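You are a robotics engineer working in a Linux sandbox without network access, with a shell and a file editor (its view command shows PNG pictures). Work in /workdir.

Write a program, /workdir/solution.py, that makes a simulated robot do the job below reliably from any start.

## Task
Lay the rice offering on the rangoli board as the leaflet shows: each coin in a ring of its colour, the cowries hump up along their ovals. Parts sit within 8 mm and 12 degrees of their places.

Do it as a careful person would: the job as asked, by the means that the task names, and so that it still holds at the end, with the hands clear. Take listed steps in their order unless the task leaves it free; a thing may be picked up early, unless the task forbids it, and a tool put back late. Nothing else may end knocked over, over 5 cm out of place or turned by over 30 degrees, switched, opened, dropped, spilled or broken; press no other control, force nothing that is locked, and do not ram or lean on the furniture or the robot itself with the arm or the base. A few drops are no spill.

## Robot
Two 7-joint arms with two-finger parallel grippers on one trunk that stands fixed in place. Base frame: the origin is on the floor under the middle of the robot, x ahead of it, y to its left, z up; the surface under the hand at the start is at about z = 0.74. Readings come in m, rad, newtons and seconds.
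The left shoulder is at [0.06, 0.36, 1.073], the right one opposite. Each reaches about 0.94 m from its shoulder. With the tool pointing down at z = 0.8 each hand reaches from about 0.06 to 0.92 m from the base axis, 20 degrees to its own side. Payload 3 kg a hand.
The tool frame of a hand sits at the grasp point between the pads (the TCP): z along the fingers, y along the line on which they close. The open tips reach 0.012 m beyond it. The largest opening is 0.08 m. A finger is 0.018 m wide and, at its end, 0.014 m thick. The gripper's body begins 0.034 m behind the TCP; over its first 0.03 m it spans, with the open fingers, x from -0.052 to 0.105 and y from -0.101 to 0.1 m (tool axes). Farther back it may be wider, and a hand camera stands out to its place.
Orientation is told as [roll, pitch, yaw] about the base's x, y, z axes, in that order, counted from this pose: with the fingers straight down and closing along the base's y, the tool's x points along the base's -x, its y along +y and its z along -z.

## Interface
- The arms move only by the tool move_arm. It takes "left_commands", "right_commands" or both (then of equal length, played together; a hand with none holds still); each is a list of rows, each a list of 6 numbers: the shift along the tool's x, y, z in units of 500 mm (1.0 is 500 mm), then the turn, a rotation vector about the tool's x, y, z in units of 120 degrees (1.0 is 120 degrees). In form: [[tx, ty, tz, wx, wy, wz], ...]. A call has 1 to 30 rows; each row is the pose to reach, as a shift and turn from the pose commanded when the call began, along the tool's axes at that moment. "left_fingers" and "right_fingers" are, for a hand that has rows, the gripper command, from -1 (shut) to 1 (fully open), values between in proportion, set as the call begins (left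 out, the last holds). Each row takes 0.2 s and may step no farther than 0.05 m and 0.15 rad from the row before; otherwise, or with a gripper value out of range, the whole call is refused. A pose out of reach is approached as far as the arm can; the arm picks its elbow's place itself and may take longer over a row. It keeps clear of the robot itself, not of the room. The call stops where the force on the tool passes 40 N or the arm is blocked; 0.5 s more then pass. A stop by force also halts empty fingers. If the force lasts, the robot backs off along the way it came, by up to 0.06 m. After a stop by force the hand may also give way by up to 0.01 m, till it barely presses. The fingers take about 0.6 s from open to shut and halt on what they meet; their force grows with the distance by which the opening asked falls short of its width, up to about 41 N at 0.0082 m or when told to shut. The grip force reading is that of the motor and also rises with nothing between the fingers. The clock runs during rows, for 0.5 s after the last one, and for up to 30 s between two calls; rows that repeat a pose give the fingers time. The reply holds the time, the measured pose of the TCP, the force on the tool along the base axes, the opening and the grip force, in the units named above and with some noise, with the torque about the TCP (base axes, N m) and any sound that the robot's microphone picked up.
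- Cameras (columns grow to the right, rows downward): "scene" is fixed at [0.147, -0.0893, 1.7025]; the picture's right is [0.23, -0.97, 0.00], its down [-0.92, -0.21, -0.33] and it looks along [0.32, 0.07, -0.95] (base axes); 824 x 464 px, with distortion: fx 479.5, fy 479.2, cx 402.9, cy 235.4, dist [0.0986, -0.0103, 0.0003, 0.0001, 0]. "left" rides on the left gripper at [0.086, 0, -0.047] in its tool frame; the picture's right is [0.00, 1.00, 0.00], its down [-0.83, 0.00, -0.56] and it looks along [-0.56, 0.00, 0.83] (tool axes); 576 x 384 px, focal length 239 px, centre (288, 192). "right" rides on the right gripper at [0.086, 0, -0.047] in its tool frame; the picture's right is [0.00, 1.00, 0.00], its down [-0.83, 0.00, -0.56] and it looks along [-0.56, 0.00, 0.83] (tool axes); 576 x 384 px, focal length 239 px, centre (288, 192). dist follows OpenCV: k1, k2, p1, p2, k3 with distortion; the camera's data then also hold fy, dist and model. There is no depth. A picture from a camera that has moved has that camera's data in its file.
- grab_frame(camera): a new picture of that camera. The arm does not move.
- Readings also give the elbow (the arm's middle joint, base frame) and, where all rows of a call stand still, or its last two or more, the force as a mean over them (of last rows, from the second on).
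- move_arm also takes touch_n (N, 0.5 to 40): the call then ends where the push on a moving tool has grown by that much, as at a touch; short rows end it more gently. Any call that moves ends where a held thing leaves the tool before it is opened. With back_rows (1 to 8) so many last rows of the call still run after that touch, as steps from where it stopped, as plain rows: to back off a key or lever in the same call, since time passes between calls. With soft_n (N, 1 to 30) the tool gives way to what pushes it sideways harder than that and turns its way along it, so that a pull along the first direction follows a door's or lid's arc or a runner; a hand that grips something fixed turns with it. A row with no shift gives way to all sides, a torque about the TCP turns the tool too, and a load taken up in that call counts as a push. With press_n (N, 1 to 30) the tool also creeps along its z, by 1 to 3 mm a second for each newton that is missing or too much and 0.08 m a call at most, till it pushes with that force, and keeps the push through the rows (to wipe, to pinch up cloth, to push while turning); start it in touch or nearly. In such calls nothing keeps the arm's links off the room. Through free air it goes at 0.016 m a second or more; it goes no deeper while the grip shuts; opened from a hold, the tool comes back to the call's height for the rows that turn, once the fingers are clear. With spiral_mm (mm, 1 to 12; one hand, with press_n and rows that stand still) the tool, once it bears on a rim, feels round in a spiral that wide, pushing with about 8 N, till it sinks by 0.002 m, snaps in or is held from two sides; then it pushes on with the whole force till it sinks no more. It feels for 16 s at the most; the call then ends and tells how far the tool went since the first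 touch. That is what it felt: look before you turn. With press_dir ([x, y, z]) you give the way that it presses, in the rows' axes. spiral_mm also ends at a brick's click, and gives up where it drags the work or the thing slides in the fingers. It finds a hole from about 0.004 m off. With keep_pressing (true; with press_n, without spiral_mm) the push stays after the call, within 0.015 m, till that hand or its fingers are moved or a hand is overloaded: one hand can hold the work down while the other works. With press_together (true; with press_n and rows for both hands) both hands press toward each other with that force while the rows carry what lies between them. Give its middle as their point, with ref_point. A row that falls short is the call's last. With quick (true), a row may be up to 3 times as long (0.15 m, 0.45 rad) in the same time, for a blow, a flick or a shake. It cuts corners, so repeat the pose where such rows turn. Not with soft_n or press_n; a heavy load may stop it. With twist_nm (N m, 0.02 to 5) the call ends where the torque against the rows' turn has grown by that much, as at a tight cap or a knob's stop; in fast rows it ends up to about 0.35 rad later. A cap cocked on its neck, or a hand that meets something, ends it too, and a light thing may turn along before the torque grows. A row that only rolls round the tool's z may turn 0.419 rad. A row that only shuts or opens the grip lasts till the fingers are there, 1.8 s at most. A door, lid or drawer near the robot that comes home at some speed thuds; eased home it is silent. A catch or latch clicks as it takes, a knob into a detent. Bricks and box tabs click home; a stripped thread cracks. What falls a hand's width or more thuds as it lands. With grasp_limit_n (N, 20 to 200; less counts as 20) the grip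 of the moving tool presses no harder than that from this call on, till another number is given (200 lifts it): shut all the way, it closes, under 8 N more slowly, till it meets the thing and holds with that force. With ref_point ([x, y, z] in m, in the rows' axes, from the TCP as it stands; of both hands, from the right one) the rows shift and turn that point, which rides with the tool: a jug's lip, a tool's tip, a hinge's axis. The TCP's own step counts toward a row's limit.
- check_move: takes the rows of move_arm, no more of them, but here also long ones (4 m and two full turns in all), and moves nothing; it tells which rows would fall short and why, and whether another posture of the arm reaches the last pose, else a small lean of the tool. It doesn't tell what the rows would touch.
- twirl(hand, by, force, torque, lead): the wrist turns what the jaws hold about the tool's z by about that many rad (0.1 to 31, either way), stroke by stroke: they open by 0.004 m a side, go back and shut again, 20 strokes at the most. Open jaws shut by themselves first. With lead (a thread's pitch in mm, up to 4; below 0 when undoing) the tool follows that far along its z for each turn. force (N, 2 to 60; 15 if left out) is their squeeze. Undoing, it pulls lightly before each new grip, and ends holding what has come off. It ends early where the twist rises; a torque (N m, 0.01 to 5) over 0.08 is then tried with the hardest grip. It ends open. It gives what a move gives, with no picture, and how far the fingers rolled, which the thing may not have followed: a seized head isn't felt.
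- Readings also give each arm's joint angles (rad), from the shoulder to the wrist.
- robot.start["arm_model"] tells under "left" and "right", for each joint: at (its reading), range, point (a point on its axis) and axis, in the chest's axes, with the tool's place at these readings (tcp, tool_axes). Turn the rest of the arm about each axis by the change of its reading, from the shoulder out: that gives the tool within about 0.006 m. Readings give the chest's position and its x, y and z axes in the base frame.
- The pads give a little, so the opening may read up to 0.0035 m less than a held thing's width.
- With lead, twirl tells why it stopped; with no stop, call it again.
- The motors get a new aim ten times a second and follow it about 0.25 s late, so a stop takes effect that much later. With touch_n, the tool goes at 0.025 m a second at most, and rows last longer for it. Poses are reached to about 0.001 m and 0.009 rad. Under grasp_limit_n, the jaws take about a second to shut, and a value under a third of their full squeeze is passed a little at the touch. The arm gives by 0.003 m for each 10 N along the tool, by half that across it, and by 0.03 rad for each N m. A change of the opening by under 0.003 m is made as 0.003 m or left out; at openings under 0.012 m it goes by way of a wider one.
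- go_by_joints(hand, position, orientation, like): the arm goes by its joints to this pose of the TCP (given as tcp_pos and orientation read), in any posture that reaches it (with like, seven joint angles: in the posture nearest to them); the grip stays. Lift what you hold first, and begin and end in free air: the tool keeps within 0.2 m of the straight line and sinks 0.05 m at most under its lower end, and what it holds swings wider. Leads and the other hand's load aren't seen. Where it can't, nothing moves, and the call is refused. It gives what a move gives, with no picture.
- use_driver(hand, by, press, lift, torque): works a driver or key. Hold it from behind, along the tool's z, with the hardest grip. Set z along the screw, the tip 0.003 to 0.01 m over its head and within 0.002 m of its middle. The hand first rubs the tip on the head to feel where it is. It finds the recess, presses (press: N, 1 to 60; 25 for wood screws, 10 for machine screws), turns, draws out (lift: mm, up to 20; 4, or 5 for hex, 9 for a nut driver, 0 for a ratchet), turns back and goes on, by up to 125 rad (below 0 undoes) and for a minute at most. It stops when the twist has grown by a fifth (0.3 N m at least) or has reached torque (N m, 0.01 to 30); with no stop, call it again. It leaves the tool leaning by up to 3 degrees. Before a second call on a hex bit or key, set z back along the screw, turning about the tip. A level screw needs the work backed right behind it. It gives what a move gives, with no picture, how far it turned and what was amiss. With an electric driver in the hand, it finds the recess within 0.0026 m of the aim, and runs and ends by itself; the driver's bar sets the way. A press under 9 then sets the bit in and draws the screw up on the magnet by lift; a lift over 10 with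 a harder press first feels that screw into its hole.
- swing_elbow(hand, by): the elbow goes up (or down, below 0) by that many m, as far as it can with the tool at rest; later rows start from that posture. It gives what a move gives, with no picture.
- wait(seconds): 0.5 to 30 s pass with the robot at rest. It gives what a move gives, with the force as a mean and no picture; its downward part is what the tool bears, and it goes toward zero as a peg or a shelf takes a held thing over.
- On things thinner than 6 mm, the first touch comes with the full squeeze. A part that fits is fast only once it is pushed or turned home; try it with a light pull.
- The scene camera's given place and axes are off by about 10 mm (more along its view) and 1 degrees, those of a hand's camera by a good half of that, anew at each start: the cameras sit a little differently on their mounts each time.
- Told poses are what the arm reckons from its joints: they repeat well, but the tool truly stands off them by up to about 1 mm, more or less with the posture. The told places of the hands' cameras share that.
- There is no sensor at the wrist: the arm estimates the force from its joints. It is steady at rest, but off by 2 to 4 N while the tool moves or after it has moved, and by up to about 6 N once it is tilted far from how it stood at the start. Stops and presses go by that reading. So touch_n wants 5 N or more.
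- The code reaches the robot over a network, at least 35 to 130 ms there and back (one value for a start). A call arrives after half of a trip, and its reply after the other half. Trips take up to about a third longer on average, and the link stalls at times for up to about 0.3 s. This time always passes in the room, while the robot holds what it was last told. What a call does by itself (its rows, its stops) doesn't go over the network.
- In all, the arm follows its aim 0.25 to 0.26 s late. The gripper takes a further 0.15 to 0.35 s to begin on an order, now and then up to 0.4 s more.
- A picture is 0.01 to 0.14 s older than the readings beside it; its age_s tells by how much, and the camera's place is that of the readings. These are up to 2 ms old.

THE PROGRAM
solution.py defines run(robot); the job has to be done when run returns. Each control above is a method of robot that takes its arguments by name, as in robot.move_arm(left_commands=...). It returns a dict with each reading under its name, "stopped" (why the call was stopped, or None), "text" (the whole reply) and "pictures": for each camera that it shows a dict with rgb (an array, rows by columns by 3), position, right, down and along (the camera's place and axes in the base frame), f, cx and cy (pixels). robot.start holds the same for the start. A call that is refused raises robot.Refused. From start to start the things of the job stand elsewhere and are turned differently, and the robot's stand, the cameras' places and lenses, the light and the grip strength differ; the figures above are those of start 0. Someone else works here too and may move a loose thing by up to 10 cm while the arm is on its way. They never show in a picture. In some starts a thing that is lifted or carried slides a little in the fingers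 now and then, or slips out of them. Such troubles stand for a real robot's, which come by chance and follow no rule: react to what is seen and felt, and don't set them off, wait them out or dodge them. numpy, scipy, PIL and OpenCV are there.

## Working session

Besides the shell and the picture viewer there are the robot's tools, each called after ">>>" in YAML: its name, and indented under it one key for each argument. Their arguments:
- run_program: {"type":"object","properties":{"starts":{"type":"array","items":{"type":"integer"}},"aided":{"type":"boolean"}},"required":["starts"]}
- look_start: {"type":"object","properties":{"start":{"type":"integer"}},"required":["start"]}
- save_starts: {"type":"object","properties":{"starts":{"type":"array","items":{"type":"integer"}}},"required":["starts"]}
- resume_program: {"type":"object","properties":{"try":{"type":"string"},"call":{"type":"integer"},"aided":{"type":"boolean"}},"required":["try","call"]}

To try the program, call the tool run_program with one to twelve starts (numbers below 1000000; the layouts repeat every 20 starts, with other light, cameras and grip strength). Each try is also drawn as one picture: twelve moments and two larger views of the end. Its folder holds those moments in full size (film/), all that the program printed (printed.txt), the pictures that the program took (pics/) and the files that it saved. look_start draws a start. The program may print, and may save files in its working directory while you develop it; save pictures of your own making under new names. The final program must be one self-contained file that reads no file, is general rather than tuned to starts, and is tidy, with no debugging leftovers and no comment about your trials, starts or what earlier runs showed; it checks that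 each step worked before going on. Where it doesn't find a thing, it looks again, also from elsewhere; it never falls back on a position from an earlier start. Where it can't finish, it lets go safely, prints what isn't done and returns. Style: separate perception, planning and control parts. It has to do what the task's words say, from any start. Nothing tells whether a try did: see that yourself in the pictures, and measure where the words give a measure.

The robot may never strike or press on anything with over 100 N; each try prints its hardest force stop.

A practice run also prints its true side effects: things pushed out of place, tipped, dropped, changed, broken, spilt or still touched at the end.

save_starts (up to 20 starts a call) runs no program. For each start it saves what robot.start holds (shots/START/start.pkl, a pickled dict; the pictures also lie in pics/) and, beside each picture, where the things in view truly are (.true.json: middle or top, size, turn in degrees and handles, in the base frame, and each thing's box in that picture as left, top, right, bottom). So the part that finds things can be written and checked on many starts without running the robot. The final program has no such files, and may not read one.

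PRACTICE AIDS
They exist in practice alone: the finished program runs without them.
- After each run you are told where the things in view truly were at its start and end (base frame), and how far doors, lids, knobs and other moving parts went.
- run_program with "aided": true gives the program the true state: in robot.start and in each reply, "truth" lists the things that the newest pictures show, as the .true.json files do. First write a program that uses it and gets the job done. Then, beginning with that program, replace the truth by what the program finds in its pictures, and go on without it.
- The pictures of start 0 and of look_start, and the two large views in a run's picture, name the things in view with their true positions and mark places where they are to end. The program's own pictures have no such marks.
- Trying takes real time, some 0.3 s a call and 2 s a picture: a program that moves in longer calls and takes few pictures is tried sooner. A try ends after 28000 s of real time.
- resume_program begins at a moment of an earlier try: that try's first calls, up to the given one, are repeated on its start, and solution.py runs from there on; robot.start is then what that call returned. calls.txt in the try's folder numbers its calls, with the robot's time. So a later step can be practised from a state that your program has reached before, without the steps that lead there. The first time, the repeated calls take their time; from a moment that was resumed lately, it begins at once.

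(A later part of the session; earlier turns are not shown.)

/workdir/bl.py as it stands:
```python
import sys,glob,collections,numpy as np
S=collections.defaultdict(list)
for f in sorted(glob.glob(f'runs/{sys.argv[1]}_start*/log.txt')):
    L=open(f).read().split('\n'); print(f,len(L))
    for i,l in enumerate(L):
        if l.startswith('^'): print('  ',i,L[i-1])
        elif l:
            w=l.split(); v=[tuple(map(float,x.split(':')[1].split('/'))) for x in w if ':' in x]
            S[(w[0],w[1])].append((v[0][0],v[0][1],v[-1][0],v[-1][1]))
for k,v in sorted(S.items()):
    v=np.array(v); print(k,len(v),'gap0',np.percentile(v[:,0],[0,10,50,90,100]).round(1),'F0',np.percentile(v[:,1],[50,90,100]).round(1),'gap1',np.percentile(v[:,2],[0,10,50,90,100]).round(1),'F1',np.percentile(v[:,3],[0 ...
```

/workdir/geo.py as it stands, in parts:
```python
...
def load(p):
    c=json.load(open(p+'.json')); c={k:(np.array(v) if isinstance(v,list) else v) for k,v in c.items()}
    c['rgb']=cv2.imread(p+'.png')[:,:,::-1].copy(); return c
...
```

```bash
cd /workdir; python3 bl.py 015; for s in 3 21; do sed -n '1,8p;41,48p' runs/015_start$s/log.txt; done
```

```text
runs/015_start0/log.txt 81
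runs/015_start21/log.txt 81
runs/015_start3/log.txt 81
('20', '-') 120 gap0 [24.5 24.8 25.2 25.5 26.2] F0 [0.9 1.4 2.6] gap1 [24.5 24.8 25.2 25.5 26.2] F1 [0.1 0.5 0.9 1.4 2.2]
('200', '-') 120 gap0 [24.4 24.8 25.2 25.5 25.8] F0 [1.  1.4 2.1] gap1 [24.4 24.8 25.2 25.5 25.8] F1 [0.1 0.5 0.9 1.4 2.7]
200 - 28.1 0.3 77 1.3:25.2/0.9 2.5:25.2/0.8
200 - 28.1 -0.1 78 1.2:25.5/0.6 2.4:25.5/1.0
200 - 27.3,27.3,27.3,27.3,27.3,27.3,27.3,27.3,27.3,27.3,27.3,27.3 -0.0 91 1.2:24.6/1.0 2.4:24.6/1.0
200 - 27.8 -0.7 95 1.3:24.9/0.5 2.5:25.2/2.3
200 - 28.1 -0.1 103 1.3:25.2/1.0 2.5:25.2/0.9
200 - 28.4,28.4,28.4,28.4,28.4,28.4,28.4,28.4,28.4,28.4,28.4,28.4 0.6 89 1.3:25.5/0.6 2.5:25.5/0.9
200 - 27.5 0.3 78 1.3:24.9/1.2 2.5:24.9/1.4
200 - 27.8 0.3 85 1.2:25.2/0.7 2.4:25.2/1.2
20 - 27.5 -0.9 93 1.3:24.9/1.5 2.5:24.9/0.9
20 - 26.7,27.8 -0.9 86 1.3:25.2/1.0 2.5:25.2/1.0
20 - 27.0,28.1 -0.9 96 1.2:25.2/1.0 2.4:25.2/0.8
20 - 27.3,28.4,27.3,27.8 -0.8 81 1.1:24.9/1.0 2.3:24.9/0.9
20 - 27.8 -0.9 79 1.3:25.2/0.5 2.5:25.2/1.3
20 - 27.0,28.1 -0.7 79 1.1:25.2/0.7 2.2:25.2/1.4
20 - 27.3,28.4,28.4,27.3,27.3,28.4,27.8 0.2 103 1.1:24.9/0.5 2.3:24.9/0.9
20 - 27.0,27.8 -0.3 91 1.3:25.2/1.1 2.5:25.2/0.6
200 - 28.1 -0.3 98 1.3:25.2/0.1 2.5:25.2/0.4
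200 - 28.1 -0.6 95 1.3:25.2/0.6 2.5:25.2/0.5
200 - 28.1 -0.5 90 1.3:25.5/1.1 2.5:25.5/0.4
200 - 27.4,27.4,27.4,27.4,27.4,27.4,27.4,27.4,27.4,27.4,27.4,27.4 0.4 99 1.3:24.4/0.8 2.5:24.4/0.6
200 - 27.8 0.5 79 1.3:24.8/0.8 2.5:24.8/1.1
200 - 27.8 0.0 93 1.3:25.2/0.4 2.5:25.2/0.7
200 - 28.1 0.4 80 1.4:25.2/0.6 2.6:25.2/0.8
200 - 28.1 0.6 86 1.3:25.5/0.6 2.5:25.5/0.4
20 - 28.1 -0.6 95 1.4:25.2/1.4 2.5:25.2/1.4
20 - 29.2,28.1 -0.8 77 1.3:25.5/1.1 2.5:25.5/0.9
20 - 29.2,28.5,27.8 -0.3 91 1.3:25.5/2.6 2.5:25.5/1.7
20 - 29.2,28.5,27.4,27.4,27.4,27.8 0.8 87 1.3:24.8/0.9 2.5:24.8/1.2
20 - 28.9,27.8 -0.1 101 1.4:25.2/0.6 2.6:25.2/0.9
20 - 27.4,29.6,28.5,28.5,27.4,29.6,28.5,28.5,27.4,28.1 -0.3 75 1.3:25.2/0.7 2.5:25.2/0.7
20 - 29.2,27.4,28.1 -0.6 91 1.4:25.5/1.4 2.6:25.5/0.3
20 - 28.5,27.4,27.4,27.4,29.6,27.8 -0.9 93 1.3:24.8/0.3 2.5:24.8/1.0
```

```bash
cd /workdir && ls && cat lib1.py && cat geo.py
```

```text
bl.py
geo.py
gp.py
lib0.py
lib1.py
pics
runs
shots
solution.py
start0
v
import numpy as np, json, pickle
from scipy.spatial.transform import Rotation as Rot
R0=np.diag([-1.,1.,-1.])
D=np.radians
def rpy(r,p,y): return Rot.from_euler('xyz',[r,p,y]).as_matrix()@R0
class Bot:
    def __init__(s,robot):
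        s.r=robot; s.last=robot.start; s.aim={h:s.pose(h) for h in('left','right')}; s.truth=robot.start.get('truth'); s.v=True
    def pose(s,h):
        return np.array(s.last[h+'_tcp_pos']), rpy(*s.last[h+'_orientation'])
    def go(s,h,p=None,R=None,gap=None,step=0.04,hold=0,**kw):
        p0,Ra=s.aim[h]
        R=Ra if R is None else R
        p=p0 if p is None else np.array(p)
        d=Ra.T@(np.array(p)-p0); w=Rot.from_matrix(Ra.T@R).as_rotvec()
        n=int(max(1,np.ceil(np.linalg.norm(d)/step*1.3),np.ceil(np.linalg.norm(w)/0.14*1.3)))
        n=min(n,30-hold)
        t=np.arange(1,n+1)/n; k=t-0.25*np.sin(2*np.pi*t)/(2*np.pi)
        rows=[list(map(float,np.r_[d*a/0.5,w*a/np.radians(120)])) for a in k]
        rows+= [rows[-1]]*hold
        a={h+'_commands':rows}
        if gap is not None: a[h+'_fingers']=float(np.clip(gap/0.04-1,-1,1))
        s.last=s.r.move_arm(**a,**kw)
        q,Q=s.pose(h)
        s.aim[h]=(p,R) if s.last['stopped'] is None and np.linalg.norm(q-p)<0.004 else (q,Q)
        if s.v: print(h[0],np.round(p,3),'err',np.round((q-p)*1000,1),np.round(np.degrees(Rot.from_matrix(Q@R.T).magnitude()),1),'F',s.last[h+'_contact_force'],'gap',s.last[h+'_finger_gap'],s.last[h+'_grip_force'],s.last['stopped'] or '',s.last['clock'])
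        return s.last
    def snap(s,c):
        r=s.r.grab_frame(camera=c); s.truth=r.get('truth'); return r
    def things(s,name):
        t=s.truth['things'] if isinstance(s.truth,dict) else s.truth
        return [x for x in t if name in x['name']]
import numpy as np, json, cv2
def load(p):
    c=json.load(open(p+'.json')); c={k:(np.array(v) if isinstance(v,list) else v) for k,v in c.items()}
    c['rgb']=cv2.imread(p+'.png')[:,:,::-1].copy(); return c
def ray(c,u,v):
    d=c['along']+c['right']*(u-c['cx'])/c['f']+c['down']*(v-c['cy'])/c['f']; return d/np.linalg.norm(d)
def tri(obs):
    A=np.zeros((3,3));b=np.zeros(3)
    for c,u,v in obs:
        d=ray(c,u,v);M=np.eye(3)-np.outer(d,d);A+=M;b+=M@c['position']
    return np.linalg.solve(A,b)
```

```bash
cd /workdir && ls runs shots/0 shots/0/pics && cat shots/0/pics/*scene.true.json | head -150 && cat shots/0/pics/000_left.json
```

```text
runs:
002_start2
003_start2
004_start2
005_start2
006_start0
006_start1
006_start2
006_start3
006_start4
007_start4
008_start0
008_start1
008_start3
009_start3
010_start0
010_start3
011_start0
011_start21
011_start3
012_start21
013_start21
014_start0
014_start21
014_start3
015_start0
015_start21
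015_start3

shots/0:
pics
start.pkl

shots/0/pics:
000_left.json
000_left.png
000_left.true.json
000_right.json
000_right.png
000_right.true.json
000_scene.json
000_scene.png
000_scene.true.json
{"time_s": 0.0, "things": [{"name": "painted rangoli board", "centre": [0.559, -0.031, 0.75], "size": [0.25, 0.25, 0.02], "yaw": -90.0, "tilt": 0, "foot_top_z": [0.74, 0.76], "box": [349, 144, 483, 270]}, {"name": "large gold coin", "centre": [0.451, 0.263, 0.755], "size": [0.032, 0.032, 0.003], "yaw": -91.0, "tilt": 0, "foot_top_z": [0.754, 0.757], "box": [266, 215, 281, 230]}, {"name": "large gold coin", "centre": [0.555, 0.261, 0.755], "size": [0.032, 0.032, 0.003], "yaw": -91.0, "tilt": 0, "foot_top_z": [0.754, 0.757], "box": [281, 173, 297, 186]}, {"name": "large silver coin", "centre": [0.607, 0.26, 0.755], "size": [0.032, 0.032, 0.003], "yaw": -91.0, "tilt": 0, "foot_top_z": [0.754, 0.757], "box": [289, 152, 304, 166]}, {"name": "large silver coin", "centre": [0.503, 0.262, 0.755], "size": [0.032, 0.032, 0.003], "yaw": -91.0, "tilt": 0, "foot_top_z": [0.754, 0.757], "box": [274, 194, 290, 208]}, {"name": "large money cowrie", "centre": [0.45, 0.192, 0.753], "size": [0.032, 0.022, 0.017], "yaw": -91.0, "tilt": 0, "foot_top_z": [0.745, 0.762], "box": [299, 225, 314, 235]}, {"name": "large money cowrie", "centre": [0.502, 0.19, 0.753], "size": [0.032, 0.022, 0.017], "yaw": 89.0, "tilt": 0, "foot_top_z": [0.745, 0.762], "box": [307, 204, 322, 215]}, {"name": "large money cowrie", "centre": [0.554, 0.189, 0.753], "size": [0.032, 0.022, 0.017], "yaw": -91.0, "tilt": 0, "foot_top_z": [0.745, 0.762], "box": [314, 182, 327, 193]}, {"name": "large money cowrie", "centre": [0.606, 0.187, 0.753], "size": [0.032, 0.022, 0.017], "yaw": 89.0, "tilt": 0, "foot_top_z": [0.745, 0.762], "box":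 [321, 163, 335, 173]}, {"name": "double jasmine blossom", "centre": [0.43, -0.302, 0.753], "size": [0.027, 0.026, 0.016], "yaw": -87.0, "tilt": 0, "foot_top_z": [0.745, 0.76], "box": [529, 280, 543, 293]}, {"name": "double jasmine blossom", "centre": [0.432, -0.35, 0.753], "size": [0.027, 0.026, 0.016], "yaw": -87.0, "tilt": 0, "foot_top_z": [0.745, 0.76], "box": [554, 284, 568, 298]}, {"name": "oblong brass stool", "centre": [0.575, -0.289, 0.76], "size": [0.09, 0.056, 0.03], "yaw": -87.0, "tilt": 0, "foot_top_z": [0.745, 0.775], "box": [517, 212, 537, 231]}, {"name": "narrow betel leaf", "centre": [0.503, -0.292, 0.754], "size": [0.122, 0.06, 0.008], "yaw": -87.0, "tilt": 0, "foot_top_z": [0.75, 0.759], "box": [507, 235, 565, 264]}, {"name": "heaped rice cup", "centre": [0.427, -0.248, 0.759], "size": [0.041, 0.04, 0.029], "yaw": -87.0, "tilt": 0, "foot_top_z": [0.745, 0.774], "box": [500, 271, 522, 292]}, {"name": "leaf and flower tray", "centre": [0.508, -0.292, 0.748], "size": [0.19, 0.25, 0.017], "yaw": -87.0, "tilt": 0, "foot_top_z": [0.74, 0.757], "box": [485, 195, 583, 317]}, {"name": "coin and shell tray", "centre": [0.528, 0.226, 0.747], "size": [0.17, 0.25, 0.014], "yaw": -91.0, "tilt": 0, "foot_top_z": [0.74, 0.754], "box": [246, 139, 353, 256]}]}{"position": [0.3963, 0.1816, 1.1206], "right": [-0.0002, 1.0, 0.0001], "down": [0.8275, 0.0001, 0.5614], "along": [0.5614, 0.0002, -0.8275], "f": 239.3, "cx": 288.0, "cy": 192.0, "age_s": 0.04}
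```

View /workdir/start0/pics/000_scene.png

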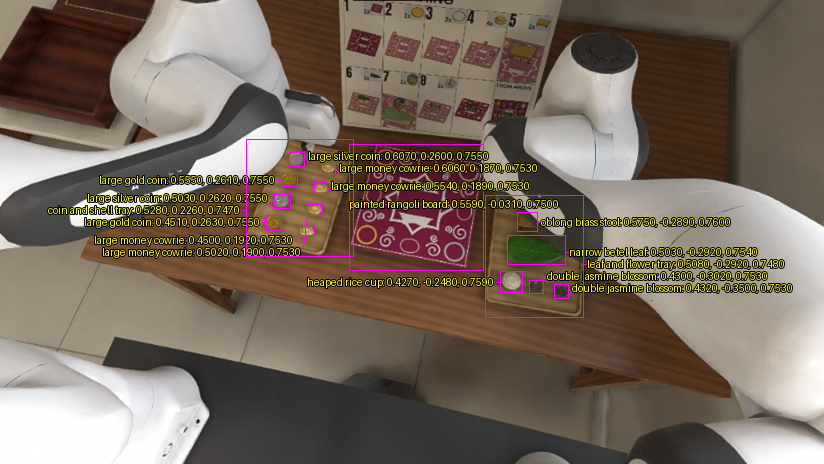

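```bash
cd /workdir && ls runs/003_start2/pics runs/005_start2 runs/005_start2/pics | head -150; cat runs/005_start2/printed.txt | head -60; cat solution.py | tail -60
```

```text
runs/003_start2/pics:
000_left.json
000_left.png
000_right.json
000_right.png
000_scene.json
000_scene.png
003_right.json
003_right.png
005_right.json
005_right.png
008_right.json
008_right.png
010_right.json
010_right.png
012_right.json
012_right.png
015_right.json
015_right.png
017_right.json
017_right.png
020_right.json
020_right.png
022_right.json
022_right.png
024_right.json
024_right.png
027_left.json
027_left.png
029_left.json
029_left.png

runs/005_start2:
calls.txt
film
film.png
pics
printed.txt
solution.py

runs/005_start2/pics:
000_left.json
000_left.png
000_right.json
000_right.png
000_scene.json
000_scene.png
012_left.json
012_left.png
020_left.json
020_left.png
027_left.json
027_left.png
034_left.json
034_left.png
040_left.json
040_left.png
048_left.json
048_left.png
054_left.json
054_left.png
062_left.json
062_left.png
068_left.json
068_left.png
075_left.json
075_left.png
081_left.json
081_left.png
089_left.json
089_left.png
095_left.json
095_left.png
102_left.json
102_left.png
108_left.json
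108_left.png
115_left.json
115_left.png
123_right.json
123_right.png
130_right.json
130_right.png
135_right.json
135_right.png
142_right.json
142_right.png
148_right.json
148_right.png
155_right.json
155_right.png
161_right.json
161_right.png
167_right.json
167_right.png
173_right.json
173_right.png
180_right.json
180_right.png
182_right.json
182_right.png
[{'name': 'painted rangoli board', 'centre': [0.509, 0.001, 0.75], 'size': [0.25, 0.25, 0.02], 'yaw': -89.0, 'tilt': 0, 'foot_top_z': [0.74, 0.76]}, {'name': 'large gold coin', 'centre': [0.377, 0.268, 0.755], 'size': [0.032, 0.032, 0.003], 'yaw': -91.0, 'tilt': 0, 'foot_top_z': [0.754, 0.757]}, {'n
r [ 0.42 -0.45  1.  ] err [-0.3  0.2 -0.1] 0.2 F [0.1, 0.6, 0.4] gap 0.0799 0.1  2.6
l [0.459 0.001 0.8  ] err [-0.1 -0.2  0.3] 0.1 F [1.5, -1.9, -0.2] gap 0.0322 0.1  5.4
l [0.459 0.001 0.778] err [-0.1 -0.5  0.6] 0.2 F [1.2, -2.1, -2.1] gap 0.0322 0.0  6.1
l [0.459 0.001 0.765] err [-0.5 -0.2  7.4] 0.1 F [-0.2, -1.3, -1.0] gap 0.0322 0.1 stopped in row 9 (left hand): the force on the tool changed by as much as was asked; the commanded pose now lies on the row's line, as far along as the tool got 8.7
clock: 8.7
left_tcp_pos: [0.4585, 0.0008, 0.7724]
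left_orientation: [0.0, 0.0, 0.002]
left_contact_force: [-0.2, -1.3, -1.0]
left_moment: [0.12, -0.01, 0.05]
left_finger_gap: 0.0322
left_grip_force: 0
l [0.459 0.001 0.83 ] err [ 0.3  0.2 -0.2] 0.2 F [-0.4, -1.3, -3.6] gap 0.0322 0.0  9.7
== gold
l [0.377 0.268 0.83 ] err [ 0.8  0.7 -0.3] 0.2 F [0.8, -0.3, -1.7] gap 0.0502 0.1  12.3
l [0.377 0.268 0.764] err [ 1.2  0.4 -0.4] 0.3 F [0.8, -0.5, 0.9] gap 0.0502 0.0  13.8
l [0.377 0.268 0.764] err [ 1.3  0.5 -0.4] 0.3 F [0.6, -0.4, 0.9] gap 0.0308 18.4  15.6
l [0.377 0.268 0.83 ] err [ 0.1  0.4 -0.6] 0.3 F [2.3, -1.0, -3.0] gap 0.0308 18.3  17.2
  held [([0.375, 0.269, 0.821], -91.0, 0, [0.819, 0.822])]
l [0.601 0.096 0.83 ] err [0.8 0.2 0.1] 0.5 F [-0.4, 0.4, -2.1] gap 0.0308 17.5  20.5
l [0.601 0.096 0.778] err [ 0.7 -0.1 -0.2] 0.2 F [2.1, -0.9, -1.9] gap 0.0308 18.2  21.9
l [0.601 0.096 0.772] err [1.2 0.2 0.2] 0.1 F [-0.3, -0.3, -1.8] gap 0.0308 17.5  23.3
l [0.601 0.096 0.772] err [1.3 0.2 0.1] 0.2 F [0.3, -0.2, -1.5] gap 0.0409 0.1  24.7
l [0.601 0.096 0.86 ] err [0.6 0.3 0.3] 0.2 F [1.5, -1.6, -3.3] gap 0.0409 0.1  26.5
  put [0.601  0.0962 0.75  ] [([0.601, 0.096, 0.761], -89.0, 0, [0.76, 0.763])]
== gold
l [0.481 0.266 0.83 ] err [ 0.4  0.1 -0.2] 0.4 F [1.5, -1.3, -1.6] gap 0.0499 0.1  28.5
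l [0.481 0.266 0.766] err [1.  0.  0.2] 0.3 F [0.9, 0.0, -2.3] gap 0.0499 0.1  30.1
l [0.481 0.266 0.766] err [ 1.1  0.2 -0.6] 0.3 F [1.0, 0.0, -2.4] gap 0.0308 17.9  32.1
l [0.481 0.266 0.83 ] err [ 0.9 -0.1  0.2] 0.4 F [0.8, -1.9, -3.0] gap 0.0308 17.7  33.6
  held [([0.481, 0.266, 0.821], -91.0, 0, [0.819, 0.822])]
l [0.414 0.093 0.83 ] err [ 0.4  0.  -0.2] 0.4 F [0.8, 0.4, -1.7] gap 0.0308 18.1  36.1
l [0.414 0.093 0.778] err [ 0.5  0.7 -0.4] 0.3 F [0.3, -2.3, -1.5] gap 0.0308 17.9  37.6
l [0.414 0.093 0.772] err [0.5 0.3 0. ] 0.4 F [0.5, -1.3, -1.4] gap 0.0308 17.7  39.0
l [0.414 0.093 0.772] err [0.5 0.4 0. ] 0.3 F [0.6, -1.1, -1.9] gap 0.0409 0.1  40.1
l [0.414 0.093 0.86 ] err [ 0.5 -0.3 -0.2] 0.3 F [-0.3, 0.2, -3.2] gap 0.0409 0.2  41.9
  put [0.4138 0.093  0.75  ] [([0.413, 0.094, 0.761], -89.0, 0, [0.76, 0.763])]
== silver
l [0.429 0.267 0.83 ] err [0.5 0.  0.2] 0.3 F [1.0, 0.9, -3.3] gap 0.0499 0.1  43.8
l [0.429 0.267 0.764] err [1.  0.1 0.4] 0.3 F [-0.4, -0.1, 0.6] gap 0.0497 0.1  45.4
l [0.429 0.267 0.764] err [ 0.9  0.1 -0.3] 0.2 F [0.1, -1.0, -1.5] gap 0.0308 17.9  47.2
l [0.429 0.267 0.83 ] err [0.8 0.1 0.2] 0.2 F [1.4, 0.1, -1.5] gap 0.0308 17.4  48.8
  held [([0.429, 0.267, 0.822], -91.0, 0, [0.821, 0.824])]
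l [ 0.604 -0.091  0.83 ] err [-0.   0.3  0. ] 0.1 F [1.3, 1.2, -1.7] gap 0.0308 17.5  53.0
l [ 0.604 -0.091  0.778] err [ 0.1 -0.4  0.2] 0.3 F [2.4, -0.2, 0.5] gap 0.0308 17.6  54.4
l [ 0.604 -0.091  0.772] err [-0.  -0.5 -0.1] 0.2 F [0.2, -1.4, -1.2] gap 0.0308 17.3  55.8
l [ 0.604 -0.091  0.772] err [-0.  -0.5 -0.1] 0.2 F [0.0, -1.6, -0.8] gap 0.0407 0.0  57.0
l [ 0.604 -0.091  0.86 ] err [-0.   0.6  0.6] 0.2 F [1.0, -0.9, -1.3] gap 0.0407 0.0  58.8
  put [ 0.6042 -0.091   0.75  ] [([0.603, -0.091, 0.761], -89.0, 0, [0.76, 0.763])]
== silver
l [0.533 0.266 0.83 ] err [0.8 0.4 0.1] 0.2 F [0.4, -2.7, -1.1] gap 0.0497 0.1  61.8
l [0.533 0.266 0.766] err [ 0.6  0.3 -0.4] 0.2 F [0.4, 0.7, -0.4] gap 0.0497 0.1  63.4
l [0.533 0.266 0.766] err [ 0.6  0.3 -0.4] 0.1 F [0.4, 0.6, -0.5] gap 0.0308 17.9  65.2
l [0.533 0.266 0.83 ] err [ 0.7  0.8 -0.4] 0.2 F [1.3, -1.5, -2.5] gap 0.0308 17.9  66.8
  held [([0.533, 0.267, 0.819], -91.0, 0, [0.817, 0.82])]
l [ 0.417 -0.094  0.83 ] err [ 0.2 -0.4 -0.5] 0.2 F [0.9, 0.2, -2.5] gap 0.0308 18.1  70.8
l [ 0.417 -0.094  0.778] err [0.4 0.2 0. ] 0.0 F [0.9, -0.6, 0.2] gap 0.0308 17.8  72.2
l [ 0.417 -0.094  0.772] err [ 0.4 -0.1 -0.3] 0.1 F [0.4, -0.1, -3.1] gap 0.0308 18.2  73.6
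l [ 0.417 -0.094  0.772] err [ 0.4 -0.1 -0.2] 0.1 F [0.5, -0.2, -2.9] gap 0.0409 0.0  74.8
l [ 0.417 -0.094  0.86 ] err [ 0.1  0.3 -0.6] 0.1 F [1.0, -1.0, -3.9] gap 0.0409 0.1  76.5
D=np.radians
def rpy(r,p,y): return Rot.from_euler('xyz',[r,p,y]).as_matrix()@R0
class Bot:
    def __init__(s,robot):
        s.r=robot; s.last=robot.start; s.aim={h:s.pose(h) for h in('left','right')}; s.truth=robot.start.get('truth'); s.v=True
    def pose(s,h):
        return np.array(s.last[h+'_tcp_pos']), rpy(*s.last[h+'_orientation'])
    def go(s,h,p=None,R=None,gap=None,step=0.04,hold=0,**kw):
        p0,Ra=s.aim[h]
        R=Ra if R is None else R
        p=p0 if p is None else np.array(p)
        d=Ra.T@(np.array(p)-p0); w=Rot.from_matrix(Ra.T@R).as_rotvec()
        n=int(max(1,np.ceil(np.linalg.norm(d)/step*1.3),np.ceil(np.linalg.norm(w)/0.14*1.3)))
        n=min(n,30-hold)
        t=np.arange(1,n+1)/n; k=t-0.25*np.sin(2*np.pi*t)/(2*np.pi)
        rows=[list(map(float,np.r_[d*a/0.5,w*a/np.radians(120)])) for a in k]
        rows+= [rows[-1]]*hold
        a={h+'_commands':rows}
        if gap is not None: a[h+'_fingers']=float(np.clip(gap/0.04-1,-1,1))
        s.last=s.r.move_arm(**a,**kw)
        q,Q=s.pose(h)
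        s.aim[h]=(p,R) if s.last['stopped'] is None and np.linalg.norm(q-p)<0.004 else (q,Q)
        if s.v: print(h[0],np.round(p,3),'err',np.round((q-p)*1000,1),np.round(np.degrees(Rot.from_matrix(Q@R.T).magnitude()),1),'F',s.last[h+'_contact_force'],'gap',s.last[h+'_finger_gap'],s.last[h+'_grip_force'],s.last['stopped'] or '',s.last['clock'])
        return s.last
    def snap(s,c):
        r=s.r.grab_frame(camera=c); s.truth=r.get('truth'); return r
    def things(s,name):
        t=s.truth['things'] if isinstance(s.truth,dict) else s.truth
        return [x for x in t if name in x['name']]
def run(robot):
    b=Bot(robot); h='right'; b.v=False
    rng=np.random.default_rng(int(b.last['right_tcp_pos'][0]*1e4))
    T=sorted(b.things('blossom'),key=lambda t:t['centre'][0])
    f=open('log.txt','w')
    for j,t in enumerate(T):
      c=np.array(t['centre']); ty=D(t['yaw']%180-90)
      b.go(h,[c[0],c[1],0.82],rpy(0,0,ty+D(90)),gap=0.04)
      b.snap(h); t=min(b.things('blossom'),key=lambda x:np.linalg.norm(x['centre']-c)); c=np.array(t['centre'])
      b.go(h,[c[0],c[1],0.7585],step=0.02,touch_n=6); weak=0
      for k in range(40):
        lim=(200,20)[j]
        yaw=ty+D(90+rng.uniform(-15,15)); off=rng.uniform(-0.001,0.001)
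        b.go(h,gap=0.034,grasp_limit_n=lim)
        b.go(h,[c[0]+off,c[1],0.7585],rpy(0,0,yaw))
        pre=[]
        for n in range(12):
            if n: b.go(h,gap=rng.uniform(0.031,0.036))
            g0=b.go(h,gap=0.0279,hold=2)[h+'_finger_gap']; pre.append('%.1f'%(g0*1000))
            if 0.02745<g0<0.02815: break
        o=[]; t0=b.last['clock']
        r=b.go(h,gap=g0-0.0027)
        lo=1
        for i in range(2):
            o.append('%.1f:%.1f/%.1f'%(r['clock']-t0,r[h+'_finger_gap']*1000,r[h+'_grip_force'])); lo=min(lo,r[h+'_finger_gap'])
            if i<1: r=b.go(h,hold=2)
        print(lim,'-',','.join(pre),'%.1f'%(off*1000),'%.0f'%np.degrees(yaw-ty),*o,file=f)
        weak=weak+1 if r[h+'_grip_force']<0.3 else 0
        if lo<0.0205 or weak>=4: print('^^^',file=f); break
      b.go(h,gap=0.04)
      b.go(h,[c[0],c[1],0.82])
```

```bash
cd /workdir && python3 -c "
import cv2,numpy as np
ims=[cv2.imread('runs/003_start2/pics/%s.png'%n) for n in ['015_right','017_right','020_right','022_right','027_left','029_left']]
cv2.imwrite('v/a.png',np.vstack([np.hstack(ims[:3]),np.hstack(ims[3:])]))
" && cat runs/005_start2/solution.py | sed -n 28,120p
```

```text
    def snap(s,c):
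        r=s.r.grab_frame(camera=c); s.truth=r.get('truth'); return r
    def things(s,name):
        t=s.truth['things'] if isinstance(s.truth,dict) else s.truth
        return [x for x in t if name in x['name']]
def run(robot):
    b=Bot(robot)
    print(str(b.truth)[:300])
    B=b.things('rangoli')[0]; by=D(B['yaw']+90); U=np.array([np.sin(by),-np.cos(by),0]); W=np.array([np.cos(by),np.sin(by),0]); C=np.array(B['centre'])
    T={n:sorted(b.things(n),key=lambda t:t['centre'][0]) for n in ['gold','silver','cowrie','stool','betel','cup','blossom']}
    b.go('right',[0.42,-0.45,1.0],rpy(0,0,0))
    b.go('left',[C[0]-0.05,C[1],0.80],rpy(0,0,0),gap=0.032)
    b.go('left',[C[0]-0.05,C[1],0.778])
    b.go('left',[C[0]-0.05,C[1],0.765],step=0.0012,touch_n=5); print(b.last['text'][:200])
    b.go('left',[C[0]-0.05,C[1],0.83])
    def pp(h,name,t,gyaw,gz,gap,u,w,pyaw,pz,du=0,lim=20,up=0.83):
        print('==',name)
        c=np.array(t['centre']); ty=D(t['yaw']%180-90); c=c+du*np.array([np.sin(ty),-np.cos(ty),0])
        b.go(h,[c[0],c[1],up],rpy(0,0,ty+D(gyaw)),gap=gap)
        b.go(h,[c[0],c[1],gz+0.012],step=0.02)
        b.go(h,gap=0,grasp_limit_n=lim)
        b.go(h,[c[0],c[1],up],step=0.02)
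        b.snap(h); print('  held',[(x['centre'],x['yaw'],x['tilt'],x['foot_top_z']) for x in b.things(name) if np.hypot(*(np.array(x['centre'])-c)[:2])<0.03])
        q=C+(u+du)*U+w*W
        b.go(h,[q[0],q[1],up],rpy(0,0,by+D(pyaw)),step=0.03)
        b.go(h,[q[0],q[1],pz+0.012+0.006],step=0.02)
        b.go(h,[q[0],q[1],pz+0.012],step=0.002,touch_n=6)
        b.go(h,gap=min(0.08,b.last[h+'_finger_gap']+0.010))
        b.go(h,[q[0],q[1],up+0.03],step=0.02)
        b.snap(h); print('  put',np.round(C+u*U+w*W,4),[(x['centre'],x['yaw'],x['tilt'],x['foot_top_z']) for x in b.things(name) if np.hypot(*(np.array(x['centre'])-q)[:2])<0.04])
    a=0.0936;o=0.0995
    pp('left','gold',T['gold'][0],0,0.7525,0.05,-a,a,0,0.7605)
    pp('left','gold',T['gold'][1],0,0.7535,0.05,-a,-a,0,0.7605)
    pp('left','silver',T['silver'][0],0,0.7515,0.05,a,a,0,0.7605)
    pp('left','silver',T['silver'][1],0,0.7545,0.05,a,-a,0,0.7605)
    pp('left','cowrie',T['cowrie'][3],0,0.7465,0.046,0,o,0,0.762)
    pp('left','cowrie',T['cowrie'][0],-90,0.7465,0.036,o,0,0,0.762)
    pp('left','cowrie',T['cowrie'][1],-90,0.7465,0.036,-o,0,0,0.762)
    pp('left','cowrie',T['cowrie'][2],-90,0.7465,0.036,0,-o,-90,0.762)
    b.go('left',[0.42,0.45,1.0],rpy(0,0,0))
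    pp('right','stool',T['stool'][0],90,0.762,0.074,0,0,90,0.7775,up=0.85)
    pp('right','betel',T['betel'][0],90,0.748,0.074,0.0056,0,90,0.786,du=-0.02,up=0.85)
    pp('right','cup',T['cup'][0],90,0.754,0.058,0,0,90,0.803,up=0.86)
    pp('right','blossom',T['blossom'][0],90,0.7465,0.044,-0.038,0,90,0.7955,up=0.86)
    pp('right','blossom',T['blossom'][1],90,0.7465,0.044,0.038,0,90,0.7955,up=0.86)
    b.go('right',[C[0],C[1],0.93],rpy(0,D(34),0),gap=0.08); b.snap('right')
```

View /workdir/v/a.png

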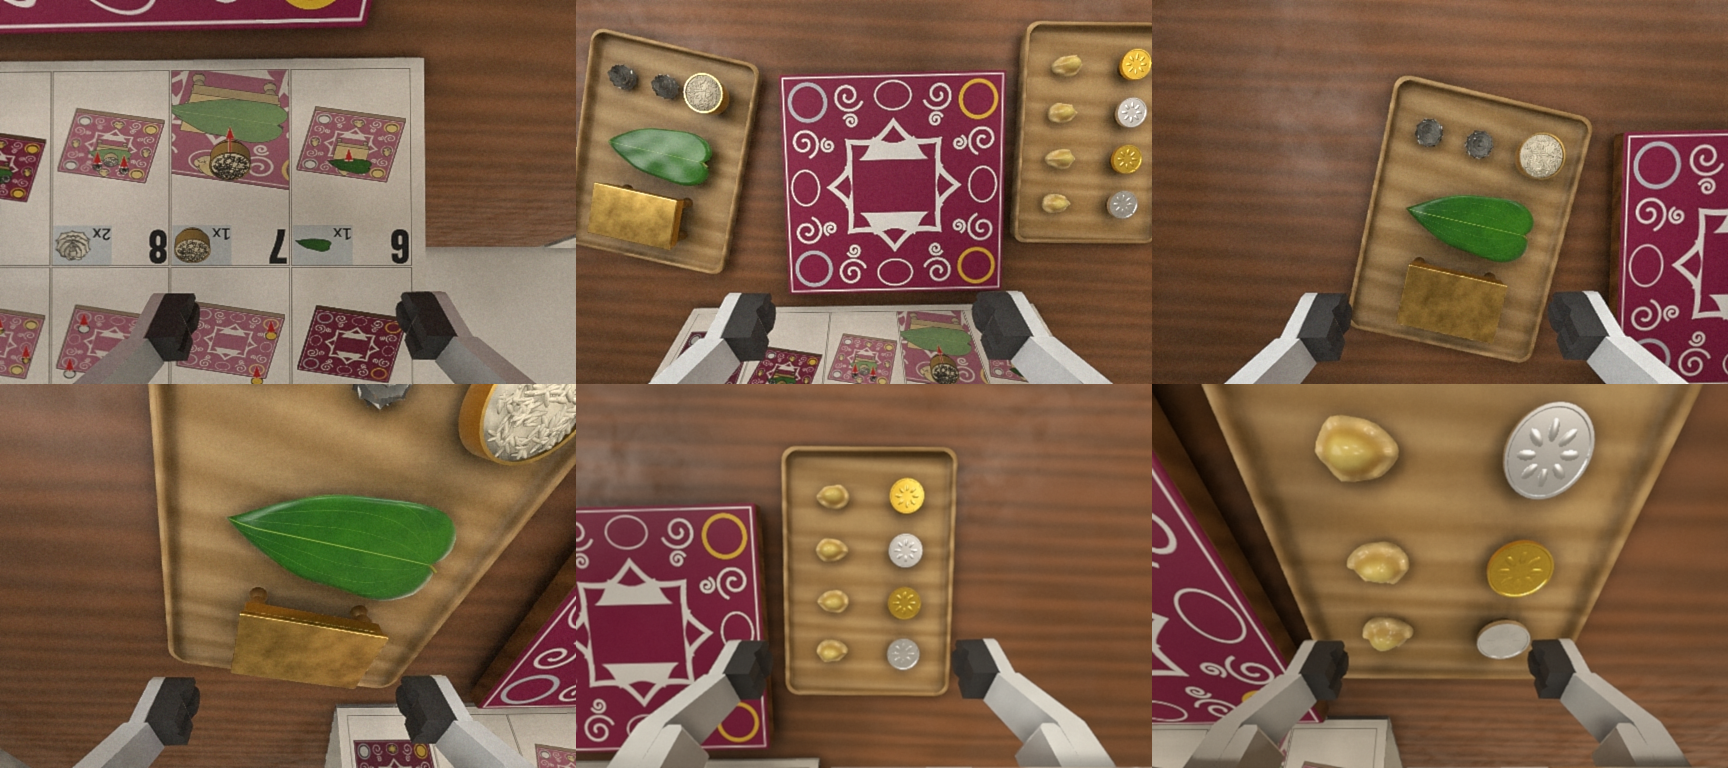

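```bash
cd /workdir && grep -E "==|held|put|stopped" runs/005_start2/printed.txt | cut -c1-170 | sed -n 14,60p; grep -A11 "== betel" runs/005_start2/printed.txt | cut -c1-150; python3 -c "
import pickle
s=pickle.load(open('shots/0/start.pkl','rb'))
print(s.keys()); print(s['arm_model']['left'])
"; cat runs/005_start2/calls.txt | head -5 | cut -c1-200
```

```text
== cowrie
  held [([0.532, 0.193, 0.825], 89.0, 0, [0.816, 0.833])]
  put [0.6085 0.0027 0.75  ] [([0.609, 0.003, 0.769], 91.0, 0, [0.76, 0.777])]
== cowrie
  held [([0.376, 0.196, 0.825], -92.0, 0, [0.816, 0.833])]
l [ 0.511 -0.098  0.774] err [ 0.3 -0.1  3.6] 0.4 F [-1.3, 0.2, 1.8] gap 0.0194 18.3 stopped in row 4 (left hand): the force on the tool changed by as much as was asked; 
  put [ 0.5107 -0.0985  0.75  ] [([0.512, -0.098, 0.769], -2.0, 0, [0.76, 0.777])]
== cowrie
  held [([0.444, 0.22, 0.753], 86.0, 0, [0.745, 0.762])]
  put [0.5073 0.1005 0.75  ] []
== cowrie
  held [([0.479, 0.194, 0.825], -91.0, 0, [0.816, 0.833])]
  put [ 4.095e-01 -7.000e-04  7.500e-01] [([0.41, -0.002, 0.769], -89.0, 0, [0.76, 0.777])]
== stool
  held [([0.539, -0.284, 0.837], -103.0, 0, [0.822, 0.852])]
  put [0.509 0.001 0.75 ] [([0.509, 0.001, 0.775], -89.0, 0, [0.76, 0.79])]
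== betel
  held [([0.469, -0.262, 0.844], -104.0, 0, [0.84, 0.849])]
  put [ 0.5091 -0.0046  0.75  ] [([0.508, 0.001, 0.787], -90.0, 0, [0.783, 0.792])]
== cup
  held [([0.408, -0.204, 0.853], -103.0, 0, [0.838, 0.867])]
  put [0.509 0.001 0.75 ] [([0.509, 0.002, 0.806], -89.0, 0, [0.792, 0.821])]
== blossom
  held [([0.384, -0.303, 0.854], -103.0, 0, [0.846, 0.862])]
  put [0.5083 0.039  0.75  ] [([0.508, 0.039, 0.799], -89.0, 0, [0.792, 0.807])]
== blossom
  held [([0.395, -0.256, 0.855], -103.0, 0, [0.847, 0.862])]
  put [ 0.5097 -0.037   0.75  ] [([0.51, -0.037, 0.799], -89.0, 0, [0.792, 0.807])]
== betel
r [ 0.473 -0.248  0.85 ] err [-0.2  0.2 -0.4] 0.3 F [-1.7, 1.2, 0.0] gap 0.0738 0.1  169.2
r [ 0.473 -0.248  0.76 ] err [ 0.   0.2 -0.4] 0.3 F [0.0, 0.1, 1.4] gap 0.0738 0.0  171.0
r [ 0.473 -0.248  0.76 ] err [-0.3 -0.1 -0.4] 0.3 F [-0.2, 0.3, 1.1] gap 0.0583 17.4  172.6
r [ 0.473 -0.248  0.85 ] err [-0.3 -0.2 -0.3] 0.2 F [-0.6, 0.3, -0.7] gap 0.0574 18.4  174.9
  held [([0.469, -0.262, 0.844], -104.0, 0, [0.84, 0.849])]
r [0.509 0.015 0.85 ] err [-0.2  0.  -0.1] 0.1 F [-0.8, 0.2, -0.4] gap 0.0574 18.1  178.0
r [0.509 0.015 0.804] err [ 0.3  0.6 -0.4] 0.1 F [-0.8, 0.4, 1.0] gap 0.0574 18.3  179.2
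r [0.509 0.015 0.798] err [-0.   0.5  0. ] 0.3 F [-0.4, 0.1, 1.9] gap 0.0574 18.1  180.5
r [0.509 0.015 0.798] err [-0.   0.5  0. ] 0.3 F [-0.3, 0.2, 1.8] gap 0.0673 0.0  181.7
r [0.509 0.015 0.88 ] err [-0.2 -0.1 -0.9] 0.2 F [-0.7, 0.9, -1.8] gap 0.0673 0.1  183.5
  put [ 0.5091 -0.0046  0.75  ] [([0.508, 0.001, 0.787], -90.0, 0, [0.783, 0.792])]
dict_keys(['stopped', 'text', 'clock', 'left_tcp_pos', 'left_orientation', 'left_contact_force', 'left_moment', 'left_finger_gap', 'left_grip_force', 'left_joint angles', 'left_elbow', 'right_tcp_pos', 'right_orientation', 'right_contact_force', 'right_moment', 'right_finger_gap', 'right_grip_force', 'right_joint angles', 'right_elbow', 'chest position', 'chest axes', 'pictures', 'arm_model'])
{'at': [0.25133, -0.26896, 0.13998, 2.35689, 0.04224, 1.05121, 0.36565], 'range': [[-2.86234, 2.86234], [-1.72788, 1.72788], [-2.86234, 2.86234], [0.10472, 3.03687], [-2.86234, 2.86234], [-0.57596, 3.12414], [-3.64774, 2.07694]], 'point': [[0.06, 0.36, 0.0], [0.06, 0.36, 0.0], [-0.0213, 0.3809, 0.3046], [0.0521, 0.3501, 0.3263], [0.4005, 0.2132, 0.2073], [0.4005, 0.2132, 0.2073], [0.4827, 0.1818, 0.1003]], 'axis': [[0.0, 0.0, -1.0], [0.2487, 0.9686, 0.0], [0.2573, -0.0661, -0.9641], [0.3765, 0.9257, 0.037], [-0.8109, 0.3099, 0.4964], [0.3572, 0.934, 0.0004], [-0.0002, -0.0003, 1.0]], 'slides': [False, False, False, False, False, False, False], 'tcp': [0.4827, 0.1819, 0.0003], 'tool_axes': [[-1.0, -0.0004, -0.0002], [-0.0004, 1.0, 0.0003], [0.0002, 0.0003, -1.0]]}
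1 2.6 s move_arm
2 5.4 s move_arm
3 6.1 s move_arm
4 8.7 s move_arm
5 9.7 s move_arm
```

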